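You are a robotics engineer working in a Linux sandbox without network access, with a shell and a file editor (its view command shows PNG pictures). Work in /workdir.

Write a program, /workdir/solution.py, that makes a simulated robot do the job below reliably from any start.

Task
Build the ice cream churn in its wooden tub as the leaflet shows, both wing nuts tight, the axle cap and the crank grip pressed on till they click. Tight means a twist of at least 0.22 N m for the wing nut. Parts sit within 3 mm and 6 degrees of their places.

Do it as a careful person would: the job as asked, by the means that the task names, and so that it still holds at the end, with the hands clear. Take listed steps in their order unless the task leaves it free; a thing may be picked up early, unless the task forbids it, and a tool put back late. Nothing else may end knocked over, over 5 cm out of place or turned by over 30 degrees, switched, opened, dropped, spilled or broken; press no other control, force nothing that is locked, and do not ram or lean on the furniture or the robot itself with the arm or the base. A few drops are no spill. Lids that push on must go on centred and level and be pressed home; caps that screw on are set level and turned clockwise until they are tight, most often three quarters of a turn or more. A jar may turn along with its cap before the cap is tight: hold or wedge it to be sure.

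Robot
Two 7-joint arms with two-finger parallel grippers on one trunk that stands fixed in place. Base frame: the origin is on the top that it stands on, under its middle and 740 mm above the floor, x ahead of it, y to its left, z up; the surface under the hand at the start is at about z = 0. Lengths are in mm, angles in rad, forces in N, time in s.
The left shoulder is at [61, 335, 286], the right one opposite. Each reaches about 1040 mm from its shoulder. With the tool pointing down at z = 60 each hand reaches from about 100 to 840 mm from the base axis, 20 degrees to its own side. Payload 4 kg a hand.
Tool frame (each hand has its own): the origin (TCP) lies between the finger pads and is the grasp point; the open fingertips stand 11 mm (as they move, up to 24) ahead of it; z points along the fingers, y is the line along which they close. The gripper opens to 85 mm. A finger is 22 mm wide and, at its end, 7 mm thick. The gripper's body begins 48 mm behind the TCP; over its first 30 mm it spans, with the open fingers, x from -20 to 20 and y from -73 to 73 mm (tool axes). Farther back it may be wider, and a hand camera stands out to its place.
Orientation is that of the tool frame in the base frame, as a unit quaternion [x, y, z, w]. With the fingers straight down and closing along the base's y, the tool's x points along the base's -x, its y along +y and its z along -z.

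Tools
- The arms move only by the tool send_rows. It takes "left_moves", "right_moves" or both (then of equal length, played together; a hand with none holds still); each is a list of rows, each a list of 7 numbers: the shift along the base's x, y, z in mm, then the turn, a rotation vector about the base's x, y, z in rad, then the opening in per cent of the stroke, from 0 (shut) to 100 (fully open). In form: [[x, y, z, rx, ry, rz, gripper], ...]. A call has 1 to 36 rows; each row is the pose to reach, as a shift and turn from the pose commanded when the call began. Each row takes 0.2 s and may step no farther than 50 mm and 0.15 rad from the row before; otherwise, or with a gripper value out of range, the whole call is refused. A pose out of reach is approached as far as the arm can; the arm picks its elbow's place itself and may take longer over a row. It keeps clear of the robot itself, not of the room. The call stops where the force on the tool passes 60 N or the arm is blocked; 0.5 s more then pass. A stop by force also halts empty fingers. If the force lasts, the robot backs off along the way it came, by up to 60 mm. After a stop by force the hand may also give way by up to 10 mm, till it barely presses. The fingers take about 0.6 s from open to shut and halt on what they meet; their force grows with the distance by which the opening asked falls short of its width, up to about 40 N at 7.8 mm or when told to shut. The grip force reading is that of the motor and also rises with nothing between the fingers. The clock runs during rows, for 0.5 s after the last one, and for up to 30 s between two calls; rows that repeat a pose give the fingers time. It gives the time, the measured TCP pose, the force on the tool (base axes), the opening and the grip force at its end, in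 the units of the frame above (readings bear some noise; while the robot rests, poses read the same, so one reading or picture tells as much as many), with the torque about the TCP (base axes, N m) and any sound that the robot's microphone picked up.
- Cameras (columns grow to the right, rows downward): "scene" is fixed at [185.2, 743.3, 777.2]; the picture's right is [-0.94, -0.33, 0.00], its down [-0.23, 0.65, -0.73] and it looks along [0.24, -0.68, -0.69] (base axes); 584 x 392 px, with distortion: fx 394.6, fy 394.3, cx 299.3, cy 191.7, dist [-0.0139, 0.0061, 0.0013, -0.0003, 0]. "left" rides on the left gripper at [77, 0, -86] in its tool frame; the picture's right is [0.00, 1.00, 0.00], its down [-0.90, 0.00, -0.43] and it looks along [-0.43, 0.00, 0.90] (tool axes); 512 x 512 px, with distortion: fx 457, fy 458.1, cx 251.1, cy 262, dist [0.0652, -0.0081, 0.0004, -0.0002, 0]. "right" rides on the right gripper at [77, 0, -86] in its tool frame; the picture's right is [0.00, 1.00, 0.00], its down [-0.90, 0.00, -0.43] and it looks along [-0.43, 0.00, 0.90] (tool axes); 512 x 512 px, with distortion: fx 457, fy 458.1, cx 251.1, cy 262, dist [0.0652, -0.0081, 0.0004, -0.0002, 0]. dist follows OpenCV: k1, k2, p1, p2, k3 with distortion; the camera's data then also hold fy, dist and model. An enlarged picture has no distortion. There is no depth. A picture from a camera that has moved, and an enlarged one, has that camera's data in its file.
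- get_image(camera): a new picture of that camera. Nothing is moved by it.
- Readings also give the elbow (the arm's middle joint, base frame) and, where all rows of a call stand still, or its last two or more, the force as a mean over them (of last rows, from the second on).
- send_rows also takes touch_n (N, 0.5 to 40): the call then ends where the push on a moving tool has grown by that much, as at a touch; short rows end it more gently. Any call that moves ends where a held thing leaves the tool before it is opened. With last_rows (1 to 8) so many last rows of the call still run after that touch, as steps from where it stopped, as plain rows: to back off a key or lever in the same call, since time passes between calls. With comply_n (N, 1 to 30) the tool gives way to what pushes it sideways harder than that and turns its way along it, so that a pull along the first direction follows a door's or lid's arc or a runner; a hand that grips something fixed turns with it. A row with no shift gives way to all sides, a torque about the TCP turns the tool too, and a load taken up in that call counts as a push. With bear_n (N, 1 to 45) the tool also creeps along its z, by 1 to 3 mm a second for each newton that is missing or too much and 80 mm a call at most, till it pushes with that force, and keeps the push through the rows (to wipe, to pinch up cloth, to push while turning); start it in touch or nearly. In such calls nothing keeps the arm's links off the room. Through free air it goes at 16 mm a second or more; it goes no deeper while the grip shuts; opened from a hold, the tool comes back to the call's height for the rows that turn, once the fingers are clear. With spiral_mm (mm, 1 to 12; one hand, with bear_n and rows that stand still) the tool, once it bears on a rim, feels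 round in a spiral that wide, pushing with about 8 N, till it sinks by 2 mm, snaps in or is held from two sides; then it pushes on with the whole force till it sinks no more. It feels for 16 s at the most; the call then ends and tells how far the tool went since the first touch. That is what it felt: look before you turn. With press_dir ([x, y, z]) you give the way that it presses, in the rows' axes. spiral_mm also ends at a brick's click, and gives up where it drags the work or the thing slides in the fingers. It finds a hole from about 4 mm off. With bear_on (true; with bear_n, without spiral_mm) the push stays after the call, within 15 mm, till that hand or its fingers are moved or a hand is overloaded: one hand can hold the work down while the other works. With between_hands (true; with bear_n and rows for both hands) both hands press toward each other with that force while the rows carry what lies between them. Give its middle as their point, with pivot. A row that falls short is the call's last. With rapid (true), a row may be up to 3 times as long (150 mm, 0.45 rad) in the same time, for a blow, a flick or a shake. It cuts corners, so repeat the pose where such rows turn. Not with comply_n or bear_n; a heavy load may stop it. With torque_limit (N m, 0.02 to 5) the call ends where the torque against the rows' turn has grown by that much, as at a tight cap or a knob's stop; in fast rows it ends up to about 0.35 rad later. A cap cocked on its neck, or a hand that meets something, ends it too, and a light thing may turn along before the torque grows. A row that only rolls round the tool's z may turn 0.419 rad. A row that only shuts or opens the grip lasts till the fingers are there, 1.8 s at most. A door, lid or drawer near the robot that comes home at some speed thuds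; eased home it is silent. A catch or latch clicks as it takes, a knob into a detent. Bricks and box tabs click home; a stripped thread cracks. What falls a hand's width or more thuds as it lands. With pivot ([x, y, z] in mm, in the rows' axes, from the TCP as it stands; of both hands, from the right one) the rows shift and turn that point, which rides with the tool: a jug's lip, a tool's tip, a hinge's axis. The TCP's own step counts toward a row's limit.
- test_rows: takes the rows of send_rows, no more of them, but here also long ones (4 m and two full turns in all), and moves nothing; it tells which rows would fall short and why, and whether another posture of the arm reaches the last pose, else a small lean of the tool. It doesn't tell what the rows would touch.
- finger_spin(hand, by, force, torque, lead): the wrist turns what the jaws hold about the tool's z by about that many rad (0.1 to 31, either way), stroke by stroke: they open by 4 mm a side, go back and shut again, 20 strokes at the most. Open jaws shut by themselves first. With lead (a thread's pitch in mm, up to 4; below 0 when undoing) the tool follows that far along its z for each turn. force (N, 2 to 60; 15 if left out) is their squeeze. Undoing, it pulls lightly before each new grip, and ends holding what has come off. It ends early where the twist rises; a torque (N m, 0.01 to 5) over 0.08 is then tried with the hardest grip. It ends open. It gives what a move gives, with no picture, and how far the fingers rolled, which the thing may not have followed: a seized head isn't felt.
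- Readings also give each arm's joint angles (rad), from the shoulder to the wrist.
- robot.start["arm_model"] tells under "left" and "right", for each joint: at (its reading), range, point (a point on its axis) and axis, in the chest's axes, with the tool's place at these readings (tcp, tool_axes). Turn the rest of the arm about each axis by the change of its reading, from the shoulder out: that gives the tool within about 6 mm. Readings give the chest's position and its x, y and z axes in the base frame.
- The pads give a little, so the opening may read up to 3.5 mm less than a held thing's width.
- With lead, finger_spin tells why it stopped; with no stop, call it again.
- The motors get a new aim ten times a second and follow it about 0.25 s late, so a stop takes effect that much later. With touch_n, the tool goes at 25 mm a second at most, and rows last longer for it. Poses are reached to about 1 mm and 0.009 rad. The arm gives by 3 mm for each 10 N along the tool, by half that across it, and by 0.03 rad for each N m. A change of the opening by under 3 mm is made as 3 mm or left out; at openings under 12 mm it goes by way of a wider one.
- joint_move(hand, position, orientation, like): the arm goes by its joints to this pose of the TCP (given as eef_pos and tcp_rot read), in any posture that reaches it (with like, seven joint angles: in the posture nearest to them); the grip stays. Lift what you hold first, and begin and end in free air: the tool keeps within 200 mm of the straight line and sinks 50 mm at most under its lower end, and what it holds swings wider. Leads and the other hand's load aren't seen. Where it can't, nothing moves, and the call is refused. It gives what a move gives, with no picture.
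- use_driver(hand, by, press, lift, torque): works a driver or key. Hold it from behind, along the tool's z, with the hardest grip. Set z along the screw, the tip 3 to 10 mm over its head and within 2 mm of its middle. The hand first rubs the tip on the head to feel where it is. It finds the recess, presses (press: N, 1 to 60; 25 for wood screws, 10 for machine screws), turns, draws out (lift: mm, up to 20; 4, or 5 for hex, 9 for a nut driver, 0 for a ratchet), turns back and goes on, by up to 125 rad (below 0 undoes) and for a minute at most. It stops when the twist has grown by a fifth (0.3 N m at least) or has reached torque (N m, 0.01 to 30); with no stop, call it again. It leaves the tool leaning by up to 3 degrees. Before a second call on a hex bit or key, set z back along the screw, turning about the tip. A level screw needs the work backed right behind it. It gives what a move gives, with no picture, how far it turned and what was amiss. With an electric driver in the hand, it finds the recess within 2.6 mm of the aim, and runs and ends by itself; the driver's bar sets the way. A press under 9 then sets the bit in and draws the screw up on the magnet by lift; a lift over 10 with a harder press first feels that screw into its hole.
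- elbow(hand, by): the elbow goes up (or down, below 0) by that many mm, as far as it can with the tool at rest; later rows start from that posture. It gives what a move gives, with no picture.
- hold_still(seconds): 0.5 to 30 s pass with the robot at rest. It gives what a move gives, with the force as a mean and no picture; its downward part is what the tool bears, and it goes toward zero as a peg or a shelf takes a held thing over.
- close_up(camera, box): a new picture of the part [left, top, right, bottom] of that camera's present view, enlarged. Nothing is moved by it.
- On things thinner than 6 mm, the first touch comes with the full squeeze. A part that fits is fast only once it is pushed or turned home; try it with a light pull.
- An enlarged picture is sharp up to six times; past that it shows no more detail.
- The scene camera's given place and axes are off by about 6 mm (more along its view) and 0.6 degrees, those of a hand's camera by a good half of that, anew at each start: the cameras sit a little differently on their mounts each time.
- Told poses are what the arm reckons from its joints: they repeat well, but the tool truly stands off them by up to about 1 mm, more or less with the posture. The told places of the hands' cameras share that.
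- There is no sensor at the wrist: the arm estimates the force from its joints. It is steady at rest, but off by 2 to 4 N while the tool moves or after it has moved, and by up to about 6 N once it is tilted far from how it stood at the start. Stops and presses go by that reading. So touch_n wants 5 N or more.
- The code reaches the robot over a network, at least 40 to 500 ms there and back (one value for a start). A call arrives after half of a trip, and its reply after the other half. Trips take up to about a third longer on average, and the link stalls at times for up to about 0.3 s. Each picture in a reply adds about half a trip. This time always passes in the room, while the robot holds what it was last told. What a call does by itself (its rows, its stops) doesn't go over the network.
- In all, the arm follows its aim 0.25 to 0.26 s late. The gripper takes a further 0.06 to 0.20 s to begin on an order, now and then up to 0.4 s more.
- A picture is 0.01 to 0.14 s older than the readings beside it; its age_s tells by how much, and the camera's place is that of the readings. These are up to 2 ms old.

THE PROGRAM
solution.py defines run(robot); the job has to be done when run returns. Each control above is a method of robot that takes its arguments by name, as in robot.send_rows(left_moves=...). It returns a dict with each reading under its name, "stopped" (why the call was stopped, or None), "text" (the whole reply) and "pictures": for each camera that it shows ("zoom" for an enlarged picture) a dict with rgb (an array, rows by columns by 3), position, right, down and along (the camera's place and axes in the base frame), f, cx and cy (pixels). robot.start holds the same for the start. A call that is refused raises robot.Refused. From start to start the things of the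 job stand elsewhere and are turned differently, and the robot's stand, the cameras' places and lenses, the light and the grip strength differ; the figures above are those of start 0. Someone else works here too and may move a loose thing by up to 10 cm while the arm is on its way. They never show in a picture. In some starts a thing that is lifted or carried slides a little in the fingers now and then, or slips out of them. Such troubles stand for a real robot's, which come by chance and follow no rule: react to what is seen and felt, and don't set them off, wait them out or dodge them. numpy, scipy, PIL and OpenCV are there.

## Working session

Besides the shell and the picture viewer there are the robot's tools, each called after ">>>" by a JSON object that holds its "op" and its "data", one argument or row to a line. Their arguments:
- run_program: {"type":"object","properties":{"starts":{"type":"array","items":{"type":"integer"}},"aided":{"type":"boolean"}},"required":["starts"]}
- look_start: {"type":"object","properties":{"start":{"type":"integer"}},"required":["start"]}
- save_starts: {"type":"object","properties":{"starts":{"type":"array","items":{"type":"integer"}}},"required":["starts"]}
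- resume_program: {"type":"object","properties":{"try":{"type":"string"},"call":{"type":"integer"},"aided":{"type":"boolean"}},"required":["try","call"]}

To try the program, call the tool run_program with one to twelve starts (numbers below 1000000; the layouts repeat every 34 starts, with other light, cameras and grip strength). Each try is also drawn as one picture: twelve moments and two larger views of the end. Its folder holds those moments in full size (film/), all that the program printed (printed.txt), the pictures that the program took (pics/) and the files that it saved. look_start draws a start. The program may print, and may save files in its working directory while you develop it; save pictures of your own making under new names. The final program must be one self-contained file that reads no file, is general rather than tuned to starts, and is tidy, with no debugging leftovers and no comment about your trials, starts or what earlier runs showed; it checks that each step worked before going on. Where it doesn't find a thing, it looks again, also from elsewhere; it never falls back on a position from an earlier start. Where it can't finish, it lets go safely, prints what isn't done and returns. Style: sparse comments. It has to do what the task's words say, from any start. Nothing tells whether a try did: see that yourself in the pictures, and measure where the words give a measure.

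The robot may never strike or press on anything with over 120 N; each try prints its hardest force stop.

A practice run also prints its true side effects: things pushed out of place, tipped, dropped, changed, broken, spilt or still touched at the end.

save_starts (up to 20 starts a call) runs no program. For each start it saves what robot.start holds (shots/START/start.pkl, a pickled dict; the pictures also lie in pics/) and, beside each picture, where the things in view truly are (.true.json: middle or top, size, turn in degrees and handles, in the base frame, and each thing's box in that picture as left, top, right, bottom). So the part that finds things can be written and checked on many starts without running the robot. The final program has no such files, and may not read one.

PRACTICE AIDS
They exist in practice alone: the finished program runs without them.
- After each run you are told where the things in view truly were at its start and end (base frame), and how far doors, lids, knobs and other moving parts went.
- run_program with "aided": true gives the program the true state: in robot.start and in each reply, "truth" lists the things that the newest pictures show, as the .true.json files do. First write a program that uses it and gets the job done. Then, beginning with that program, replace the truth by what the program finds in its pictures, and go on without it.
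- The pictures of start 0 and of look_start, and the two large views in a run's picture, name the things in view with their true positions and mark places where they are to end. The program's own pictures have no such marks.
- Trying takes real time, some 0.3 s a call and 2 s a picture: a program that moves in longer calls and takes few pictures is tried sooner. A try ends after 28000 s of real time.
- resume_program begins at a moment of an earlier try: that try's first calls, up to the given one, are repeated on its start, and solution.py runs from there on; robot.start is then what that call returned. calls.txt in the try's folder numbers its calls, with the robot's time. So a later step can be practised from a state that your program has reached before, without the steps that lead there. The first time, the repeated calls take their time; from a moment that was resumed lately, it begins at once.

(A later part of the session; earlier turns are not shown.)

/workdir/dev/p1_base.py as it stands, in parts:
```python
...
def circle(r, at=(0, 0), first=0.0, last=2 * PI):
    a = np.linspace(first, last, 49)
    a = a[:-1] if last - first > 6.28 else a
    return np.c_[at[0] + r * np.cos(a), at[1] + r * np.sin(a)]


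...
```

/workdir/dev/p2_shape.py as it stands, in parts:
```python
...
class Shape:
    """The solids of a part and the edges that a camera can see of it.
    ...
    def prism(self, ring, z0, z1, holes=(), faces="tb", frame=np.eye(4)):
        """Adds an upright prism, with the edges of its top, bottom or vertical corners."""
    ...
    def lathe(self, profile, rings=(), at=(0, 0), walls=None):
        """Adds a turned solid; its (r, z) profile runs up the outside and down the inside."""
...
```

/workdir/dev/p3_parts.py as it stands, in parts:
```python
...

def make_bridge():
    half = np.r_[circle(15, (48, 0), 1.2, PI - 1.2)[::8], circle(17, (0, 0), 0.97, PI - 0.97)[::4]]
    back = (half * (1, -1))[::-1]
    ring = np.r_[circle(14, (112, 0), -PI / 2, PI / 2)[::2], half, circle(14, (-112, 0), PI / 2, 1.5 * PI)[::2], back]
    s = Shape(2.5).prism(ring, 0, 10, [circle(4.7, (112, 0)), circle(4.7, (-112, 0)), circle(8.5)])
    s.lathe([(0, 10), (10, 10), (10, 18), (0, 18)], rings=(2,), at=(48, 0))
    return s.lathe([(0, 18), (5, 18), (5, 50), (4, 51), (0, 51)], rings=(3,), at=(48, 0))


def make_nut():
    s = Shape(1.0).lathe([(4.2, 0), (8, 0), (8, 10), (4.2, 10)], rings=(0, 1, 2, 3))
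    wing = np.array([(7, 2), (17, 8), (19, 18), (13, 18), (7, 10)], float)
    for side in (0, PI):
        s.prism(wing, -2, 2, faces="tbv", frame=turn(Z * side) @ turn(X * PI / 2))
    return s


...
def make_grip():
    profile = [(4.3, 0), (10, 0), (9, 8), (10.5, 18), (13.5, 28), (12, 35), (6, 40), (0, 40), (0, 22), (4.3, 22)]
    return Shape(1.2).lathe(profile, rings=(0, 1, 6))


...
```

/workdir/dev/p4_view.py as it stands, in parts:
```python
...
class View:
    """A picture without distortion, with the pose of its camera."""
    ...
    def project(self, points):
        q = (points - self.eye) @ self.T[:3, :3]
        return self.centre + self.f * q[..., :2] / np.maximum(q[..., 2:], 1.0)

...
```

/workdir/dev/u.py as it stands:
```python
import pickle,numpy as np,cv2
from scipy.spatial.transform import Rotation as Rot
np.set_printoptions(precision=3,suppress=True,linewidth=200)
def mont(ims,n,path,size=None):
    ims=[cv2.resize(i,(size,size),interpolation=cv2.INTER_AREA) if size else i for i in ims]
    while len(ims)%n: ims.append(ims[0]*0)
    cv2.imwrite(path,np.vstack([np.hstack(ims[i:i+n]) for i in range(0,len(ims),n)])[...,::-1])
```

View /workdir/pics/m.png

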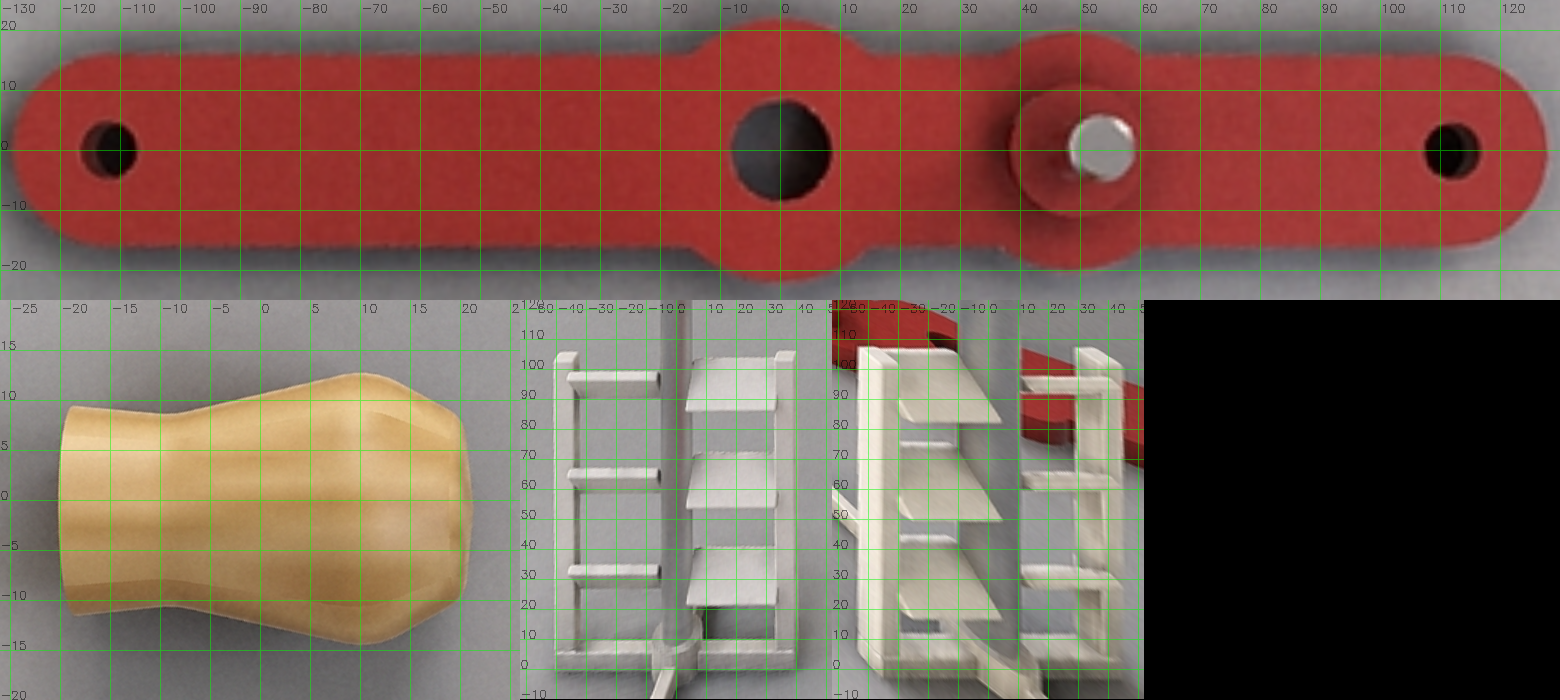

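```bash
cd /workdir
python3 - <<'E'
s=open('dev/p3_parts.py').read()
a=s.index('def make_bridge'); b=s.index('def make_nut')
s=s[:a]+'''def make_bridge():
    half = np.r_[circle(20, (48, 0), 0.927, PI - 0.927)[::8], circle(22, (0, 0), 0.814, PI - 0.814)[::6]]
    back = (half * (1, -1))[::-1]
    ring = np.r_[circle(16, (112, 0), -PI / 2, PI / 2)[::2], half, circle(16, (-112, 0), PI / 2, 1.5 * PI)[::2], back]
    s = Shape(2.5).prism(ring, 0, 10, [circle(4.6, (112, 0)), circle(4.6, (-112, 0)), circle(8.3)])
    s.lathe([(0, 10), (11, 10), (11, 18), (0, 18)], rings=(2,), at=(48, 0))
    return s.lathe([(0, 18), (5, 18), (5, 50), (4, 51), (0, 51)], rings=(2, 3), at=(48, 0))


'''+s[b:]
s=s.replace("[(4.3, 0), (10, 0), (9, 8), (10.5, 18), (13.5, 28), (12, 35), (6, 40), (0, 40), (0, 22), (4.3, 22)]","[(4.3, 0), (10.5, 0), (9.5, 10), (13.5, 29), (13.2, 32), (9, 39), (0, 40), (0, 22), (4.3, 22)]").replace("rings=(0, 1, 6))","rings=(0, 1, 5))")
open('dev/p3_parts.py','w').write(s)
E
cat > dev/t2.py <<'E'
exec(open('dev/d_fit.py').read())
ims=[]
for s in (1,3,6,13,26,31):
    st=pickle.load(open(f'shots/{s}/start.pkl','rb')); v=View(st['pictures']['scene']); im=v.rgb.copy()
    for z in range(0,1000,100):
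        for x,c in ((0,(255,255,0)),(-100,(255,0,0)),(-200,(0,255,0))):
            cv2.circle(im,tuple(v.project(np.array([x,0,z*1.])).astype(int)),2,c,-1)
    ims.append(im); print(s,v.eye)
mont(ims,3,'pics/m.png')
st=pickle.load(open(f'shots/7/start.pkl','rb')); v=View(st['pictures']['scene']); print(v.eye)
for s in (5,8,17,18,20,33,6,13): 
    st=pickle.load(open(f'shots/{s}/start.pkl','rb')); print(s,st['left_elbow'],st['right_elbow'])
E
python3 dev/t2.py
```

```text
1 [  -76.8 -1345.3  1136.8]
3 [-281.1  940.3  957.2]
6 [-596.5  -59.4 1206.3]
13 [  669.6 -1050.4  1203.3]
26 [  864.6 -1002.7   745.1]
31 [ -33.8   87.2 1414.8]
[  69.  -912.2  388.5]
5 [188.1, 344.0, 685.9] [188.0, -368.9, 684.9]
8 [187.1, 323.1, 686.9] [243.1, -436.0, 649.2]
17 [180.9, 395.0, 684.0] [198.1, -353.9, 682.0]
18 [195.0, 406.1, 676.9] [172.9, -374.0, 689.0]
20 [178.2, 329.1, 690.1] [117.0, -320.0, 703.0]
33 [149.9, 355.0, 696.2] [190.9, -352.0, 685.0]
6 [298.1, 182.0, 599.0] [228.0, -401.9, 665.1]
13 [240.0, 169.8, 630.9] [150.8, -301.0, 696.1]
```

View /workdir/pics/m.png

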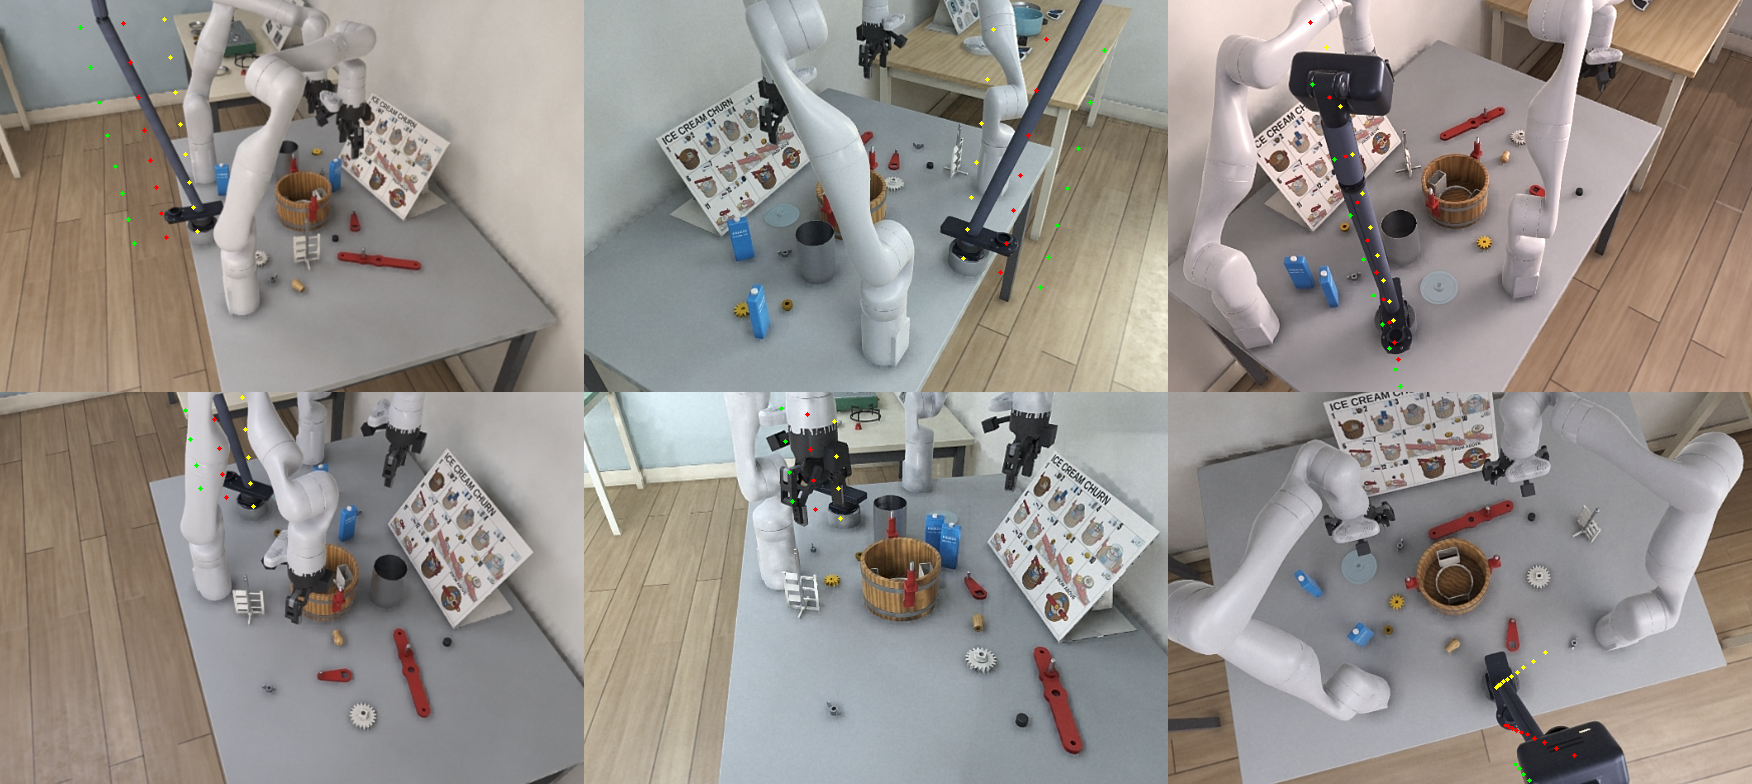

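```bash
cd /workdir; ls; ls dev runs; wc -l dev/*.py; cat dev/p1_base.py
```

```text
# Notes (dev)
Leaflet order: 1 tub; 2 two freezer blocks into pockets (tall pocket at tub +y, low one at -y); 3 can into ring; 4 paddle (blades along bridge);
5 cover; 6 bridge (axle pin on tub +x side, i.e. right when tall pocket is at back); 7 two wing nuts; 8 bush (small end down); 9 small gear (square);
10 large gear (square hub up); 11 crank (points outward, tub +x); 12 wooden grip (round end up) on crank pin + axle cap.
shots/0..33 saved. dev/layout.py truth(s). No gcc/matplotlib/torch. 2 CPUs.
dev
pics
runs
shots
solution.py
start0
dev:
d_fit.py
d_sift.py
layout.py
mount0.pkl
mount0b.pkl
p1_base.py
p2_shape.py
p3_parts.py
p4_view.py
stats.py
t.py
t2.py
u.py
x0.py
x1.py

runs:
003_start0
004_start0
005_start0
006_start0
007_start0
   56 dev/d_fit.py
   22 dev/d_sift.py
   30 dev/layout.py
  100 dev/p1_base.py
  127 dev/p2_shape.py
   95 dev/p3_parts.py
   99 dev/p4_view.py
   17 dev/stats.py
   23 dev/t.py
   12 dev/t2.py
    7 dev/u.py
    8 dev/x0.py
   47 dev/x1.py
  643 total
"""Builds the ice cream churn in its tub, in the order of the leaflet.

Lengths are in mm and angles in rad; poses are 4 x 4 matrices.
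"""
import itertools

import cv2
import numpy as np
from scipy.spatial.transform import Rotation

PI = np.pi
X, Y, Z = np.eye(3)
HANDS = ("left", "right")


class Trouble(Exception):
    """A step did not work out."""


# ---------------------------------------------------------------- geometry

def unit(v):
    v = np.asarray(v, float)
    return v / np.maximum(np.linalg.norm(v, axis=-1, keepdims=True), 1e-12)


def norm(v):
    return float(np.linalg.norm(v))


def wrap(angle, period=2 * PI):
    return (angle + period / 2) % period - period / 2


def pose(at=(0, 0, 0), rot=None):
    T = np.eye(4)
    T[:3, 3] = at
    if rot is not None:
        T[:3, :3] = rot
    return T


def shift(x=0.0, y=0.0, z=0.0):
    return pose((x, y, z))


def turn(vector):
    return pose(rot=cv2.Rodrigues(np.asarray(vector, float))[0])


def flat(x, y, yaw, z=0.0):
    return shift(x, y, z) @ turn(Z * yaw)


def nudge(step):
    return pose(step[:3]) @ turn(step[3:])


def inv(T):
    return pose(-T[:3, :3].T @ T[:3, 3], T[:3, :3].T)


def apply(T, points):
    return np.asarray(points, float) @ T[:3, :3].T + T[:3, 3]


def rotvec(T):
    return Rotation.from_matrix(T[:3, :3]).as_rotvec()


def heading(v):
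    return float(np.arctan2(v[1], v[0]))


def yaw_of(T):
    return heading(T[:3, 0])


def way(angle):
    return np.array([np.cos(angle), np.sin(angle), 0.0])


def angle_between(a, b):
    return float(np.arctan2(norm(np.cross(a, b)), np.dot(a, b)))


def swing(a, b):
    """The shortest turn that takes direction a to b, as a rotation vector."""
    return unit(np.cross(a, b)) * angle_between(a, b)


def circle(r, at=(0, 0), first=0.0, last=2 * PI):
    a = np.linspace(first, last, 49)
    a = a[:-1] if last - first > 6.28 else a
    return np.c_[at[0] + r * np.cos(a), at[1] + r * np.sin(a)]


def rectangle(width, depth, at=(0, 0)):
    return np.array([[1, -1], [1, 1], [-1, 1], [-1, -1]]) * (width / 2, depth / 2) + at
```

```bash
cd /workdir; cat dev/p2_shape.py dev/p3_parts.py
```

```text
# ---------------------------------------------------------------- shapes

class Raster:
    """A plane figure, slightly shrunk, for quick inside tests."""

    def __init__(self, outline, holes=(), cell=0.25):
        self.low, self.cell = outline.min(0) - 1.0, cell
        size = ((outline.max(0) + 1.0 - self.low) / cell).astype(int) + 1
        mask = np.zeros(size[::-1], np.uint8)
        for ring, value in [(outline, 1)] + [(h, 0) for h in holes]:
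            cv2.fillPoly(mask, [np.round((ring - self.low) / cell).astype(np.int32)], value)
        self.mask = cv2.erode(mask, np.ones((3, 3), np.uint8)) > 0

    def holds(self, u, v):
        i = np.clip((u - self.low[0]) / self.cell + 0.5, 0, self.mask.shape[1] - 1).astype(int)
        j = np.clip((v - self.low[1]) / self.cell + 0.5, 0, self.mask.shape[0] - 1).astype(int)
        return self.mask[j, i]


class Shape:
    """The solids of a part and the edges that a camera can see of it.

    An edge sample is a row: point, tangent, way out of the material, group.
    """

    def __init__(self, step):
        self.step = step
        self.edges = np.zeros((0, 10))
        self.walls = np.zeros((0, 7))
        self.solids = []
        self.corners = np.zeros((0, 3))
        self.groups = 0

    def outline(self, ring, z, frame=np.eye(4), hole=False):
        """Adds an anticlockwise outline at height z."""
        legs = np.roll(ring, -1, 0) - ring
        ends = np.cumsum(np.linalg.norm(legs, axis=1))
        count = max(16, int(ends[-1] / self.step / 4) * 4)
        along = (np.arange(count) + 0.5) * ends[-1] / count
        k = np.searchsorted(ends, along)
        t = unit(legs[k])
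        p = ring[k] + legs[k] - t * (ends[k] - along)[:, None]
        t = np.c_[t, np.zeros(count)] @ frame[:3, :3].T
        out = np.cross(t, frame[:3, 2]) * (-1 if hole else 1)
        self.add_edges(apply(frame, np.c_[p, np.full(count, z)]), t, out)
        return self

    def line(self, a, b, out):
        a, b = np.array(a, float), np.array(b, float)
        count = max(2, int(norm(b - a) / self.step))
        p = a + np.outer((np.arange(count) + 0.5) / count, b - a)
        self.add_edges(p, np.tile(unit(b - a), (count, 1)), np.tile(unit(out), (count, 1)))
        return self

    def add_edges(self, p, t, out):
        self.edges = np.r_[self.edges, np.c_[p, t, out, np.full(len(p), self.groups)]]
        self.groups += 1

    def prism(self, ring, z0, z1, holes=(), faces="tb", frame=np.eye(4)):
        """Adds an upright prism, with the edges of its top, bottom or vertical corners."""
        raster, back = Raster(ring, holes), inv(frame)

        def solid(p):
            q = apply(back, p)
            return raster.holds(q[..., 0], q[..., 1]) & (q[..., 2] > z0 + 0.3) & (q[..., 2] < z1 - 0.3)

        self.solids.append(solid)
        for face, z in (("b", z0), ("t", z1)):
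            self.corners = np.r_[self.corners, apply(frame, np.c_[ring, np.full(len(ring), z)])]
            if face in faces:
                self.outline(ring, z, frame)
                for hole in holes:
                    self.outline(hole, z, frame, hole=True)
        if "v" in faces:
            for p in ring:
                out = frame[:3, :2] @ (p - ring.mean(0))
                self.line(apply(frame, [*p, z0]), apply(frame, [*p, z1]), out)
        return self

    def lathe(self, profile, rings=(), at=(0, 0), walls=None):
        """Adds a turned solid; its (r, z) profile runs up the outside and down the inside."""
        profile = np.array(profile, float)
        raster = Raster(np.where(profile * (1, 0) + (0, 1) > 0, profile, -1.0))
        self.solids.append(lambda p: raster.holds(np.hypot(p[..., 0] - at[0], p[..., 1] - at[1]), p[..., 2]))
        for k, (r, z) in enumerate(profile):
            self.corners = np.r_[self.corners, np.c_[circle(r, at)[::2], np.full(24, z)]]
            if k in rings:
                self.outline(circle(r, at), z, hole=r < profile[abs(profile[:, 1] - z) < 0.1, 0].max())
        for k, (a, b) in enumerate(zip(profile, profile[1:])):
            if b[1] - a[1] > 1.5 and a[0] > 0 and (walls is None or k in walls):
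                count = max(1, round(norm(b - a) / self.step))
                for s in (np.arange(count) + 0.5) / count:
                    row = [*at, *(a + s * (b - a)), *unit(b - a), self.groups]
                    self.walls = np.r_[self.walls, [row]]
                self.groups += 1
        return self

    def samples(self, eye):
        """All edge samples, with the contours of turned solids as seen from the eye."""
        x, y, r, z, dr, dz, group = self.walls.T
        dx, dy = eye[0] - x, eye[1] - y
        cos = (r + dr / dz * (eye[2] - z)) / np.maximum(np.hypot(dx, dy), 1e-6)
        rows = [self.edges]
        for side in (1, -1):
            a = np.arctan2(dy, dx) + side * np.arccos(np.clip(cos, -1, 1))
            c, s = np.cos(a), np.sin(a)
            contour = np.c_[x + r * c, y + r * s, z, dr * c, dr * s, dz, c, s, 0 * c, group]
            rows.append(contour[abs(cos) < 0.9])
        return np.concatenate(rows)

    def hides(self, points, eye):
        """Which points have this shape between them and the eye."""
        low, high = self.corners.min(0), self.corners.max(0)
        ray = unit(eye - points) + 1e-9
        a, b = (low - points) / ray, (high - points) / ray
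        near, far = np.maximum(np.minimum(a, b).max(1), 0.8), np.maximum(a, b).min(1)
        hit = np.flatnonzero(near < far)
        hidden = np.zeros(len(points), bool)
        if len(hit):
            count = int(np.clip((far - near)[hit].max() / 0.8, 2, 120))
            s = near[hit, None] + (far - near)[hit, None] * np.linspace(0, 1, count) ** 1.5
            p = points[hit, None] + ray[hit, None] * s[..., None]
            for solid in self.solids:
                hidden[hit] |= solid(p).any(1)
        return hidden


def cogs(teeth, root, tip, phase=0.0):
    tooth = [(root, -2.0), (tip - 2.7, -2.0), (tip, -0.8), (tip, 0.8), (tip - 2.7, 2.0), (root, 2.0)]
    return np.concatenate([np.array(tooth) @ turn(Z * 2 * PI * (k + phase) / teeth)[:2, :2].T for k in range(teeth)])


def rounded(width, depth, r):
    middles = rectangle(width - 2 * r, depth - 2 * r)
    return np.concatenate([circle(r, m, (k - 1) * PI / 2, k * PI / 2)[::12] for k, m in enumerate(middles)])


def make_block():
    s = Shape(2.5).prism(rounded(48, 22, 2.5), 0, 125)
    for p in rectangle(47, 21):
        s.line((*p, 3), (*p, 122), (*np.sign(p), 0))
    return s.lathe([(0, 125), (7, 125), (7, 130.3), (6.3, 131), (0, 131)], rings=(2,))


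def make_can():
    return Shape(3.0).lathe([(0, 0), (46, 0), (46, 128), (44.8, 128), (44.8, 2), (0, 2)], rings=(1, 2, 3))


def make_paddle():
    s = Shape(2.0).prism(rectangle(7, 7), 161, 171, faces="tv")
    s.lathe([(0, 10), (5, 10), (5, 161), (0, 161)], rings=(2,))
    s.prism(rectangle(80, 6), 0, 7, faces="t").prism(rectangle(5, 80), 0, 6, faces="t")
    for side in (1, -1):
        s.prism(rectangle(5, 5, (37.5 * side, 0)), 7, 100, faces="tv")
    return s


def make_cover():
    profile = [(41, 0), (44, 0), (44, 6), (49, 6), (49, 9), (14, 9), (14, 21), (6, 21), (6, 6), (41, 6)]
    return Shape(2.0).lathe(profile, rings=(3,4, 5,6, 7), walls=(5,))


def make_bridge():
    half = np.r_[circle(20, (48, 0), 0.927, PI - 0.927)[::8], circle(22, (0, 0), 0.814, PI - 0.814)[::6]]
    back = (half * (1, -1))[::-1]
    ring = np.r_[circle(16, (112, 0), -PI / 2, PI / 2)[::2], half, circle(16, (-112, 0), PI / 2, 1.5 * PI)[::2], back]
    s = Shape(2.5).prism(ring, 0, 10, [circle(4.6, (112, 0)), circle(4.6, (-112, 0)), circle(8.3)])
    s.lathe([(0, 10), (11, 10), (11, 18), (0, 18)], rings=(2,), at=(48, 0))
    return s.lathe([(0, 18), (5, 18), (5, 50), (4, 51), (0, 51)], rings=(2, 3), at=(48, 0))


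def make_nut():
    s = Shape(1.0).lathe([(4.2, 0), (8, 0), (8, 10), (4.2, 10)], rings=(0, 1, 2, 3))
    wing = np.array([(7, 2), (17, 8), (19, 18), (13, 18), (7, 10)], float)
    for side in (0, PI):
        s.prism(wing, -2, 2, faces="tbv", frame=turn(Z * side) @ turn(X * PI / 2))
    return s


def make_bush():
    return Shape(1.0).lathe([(5.4, 0), (8, 0), (8, 10), (12.5, 10), (12.5, 18), (5.4, 18)], rings=(0, 1, 3, 4, 5))


def make_small_gear():
    return Shape(1.2).prism(cogs(12, 14.2, 20.5), 0, 10, [rectangle(8, 8)])


def make_large_gear():
    s = Shape(1.5).prism(cogs(20, 26.2, 32.5, 0.5), 0, 10)
    s.lathe([(5.5, 10), (15, 10), (15, 14), (5.5, 14)], rings=(2,))
    return s.prism(rectangle(18, 18), 14, 22, [circle(5.5)], "tv")


def make_crank():
    ring = np.r_[circle(10, (62, 0), -1.44, 1.44)[::2], circle(18, (0, 0), 1.44, 2 * PI - 1.44)[::2]]
    s = Shape(1.5).prism(ring, 0, 8, [rectangle(19, 19)])
    return s.lathe([(0, 8), (4, 8), (4, 29), (3, 30), (0, 30)], rings=(3,), at=(62, 0))


def make_cap():
    return Shape(1.0).lathe([(5, 0), (11, 0), (11, 14), (9, 16), (0, 16), (0, 12), (5, 12)], rings=(1, 2,3))


def make_grip():
    profile = [(4.3, 0), (10.5, 0), (9.5, 10), (13.5, 29), (13.2, 32), (9, 39), (0, 40), (0, 22), (4.3, 22)]
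    return Shape(1.2).lathe(profile, rings=(0, 1, 5))


def make_tub():
    s = Shape(2.5)
    s.lathe([(0, 0), (90, 0), (93, 114), (85, 114), (82, 12), (0, 12)], walls=())
    s.lathe([(51.4, 12), (51.4, 22), (48, 22), (46.8, 20.3), (46.8, 12)], rings=(1, 3), walls=())
    for side in (1, -1):
        at = (0, 66 * side)
        s.prism(rectangle(56.4, 29, at), 12, 74.9, [rectangle(50.6, 24.3, at)], "t")
        at = (112 * side, 0)
        s.prism(rectangle(32, 26, (108 * side, 0)), 108, 120, faces="")
        s.lathe([(0, 120), (9, 120), (9, 159), (8, 160), (0, 160)], rings=(2,), at=at)
        s.lathe([(0, 160), (4, 160), (4, 178.5), (3, 180), (0, 180)], rings=(3,), at=at, walls=(1,))
    return s
```

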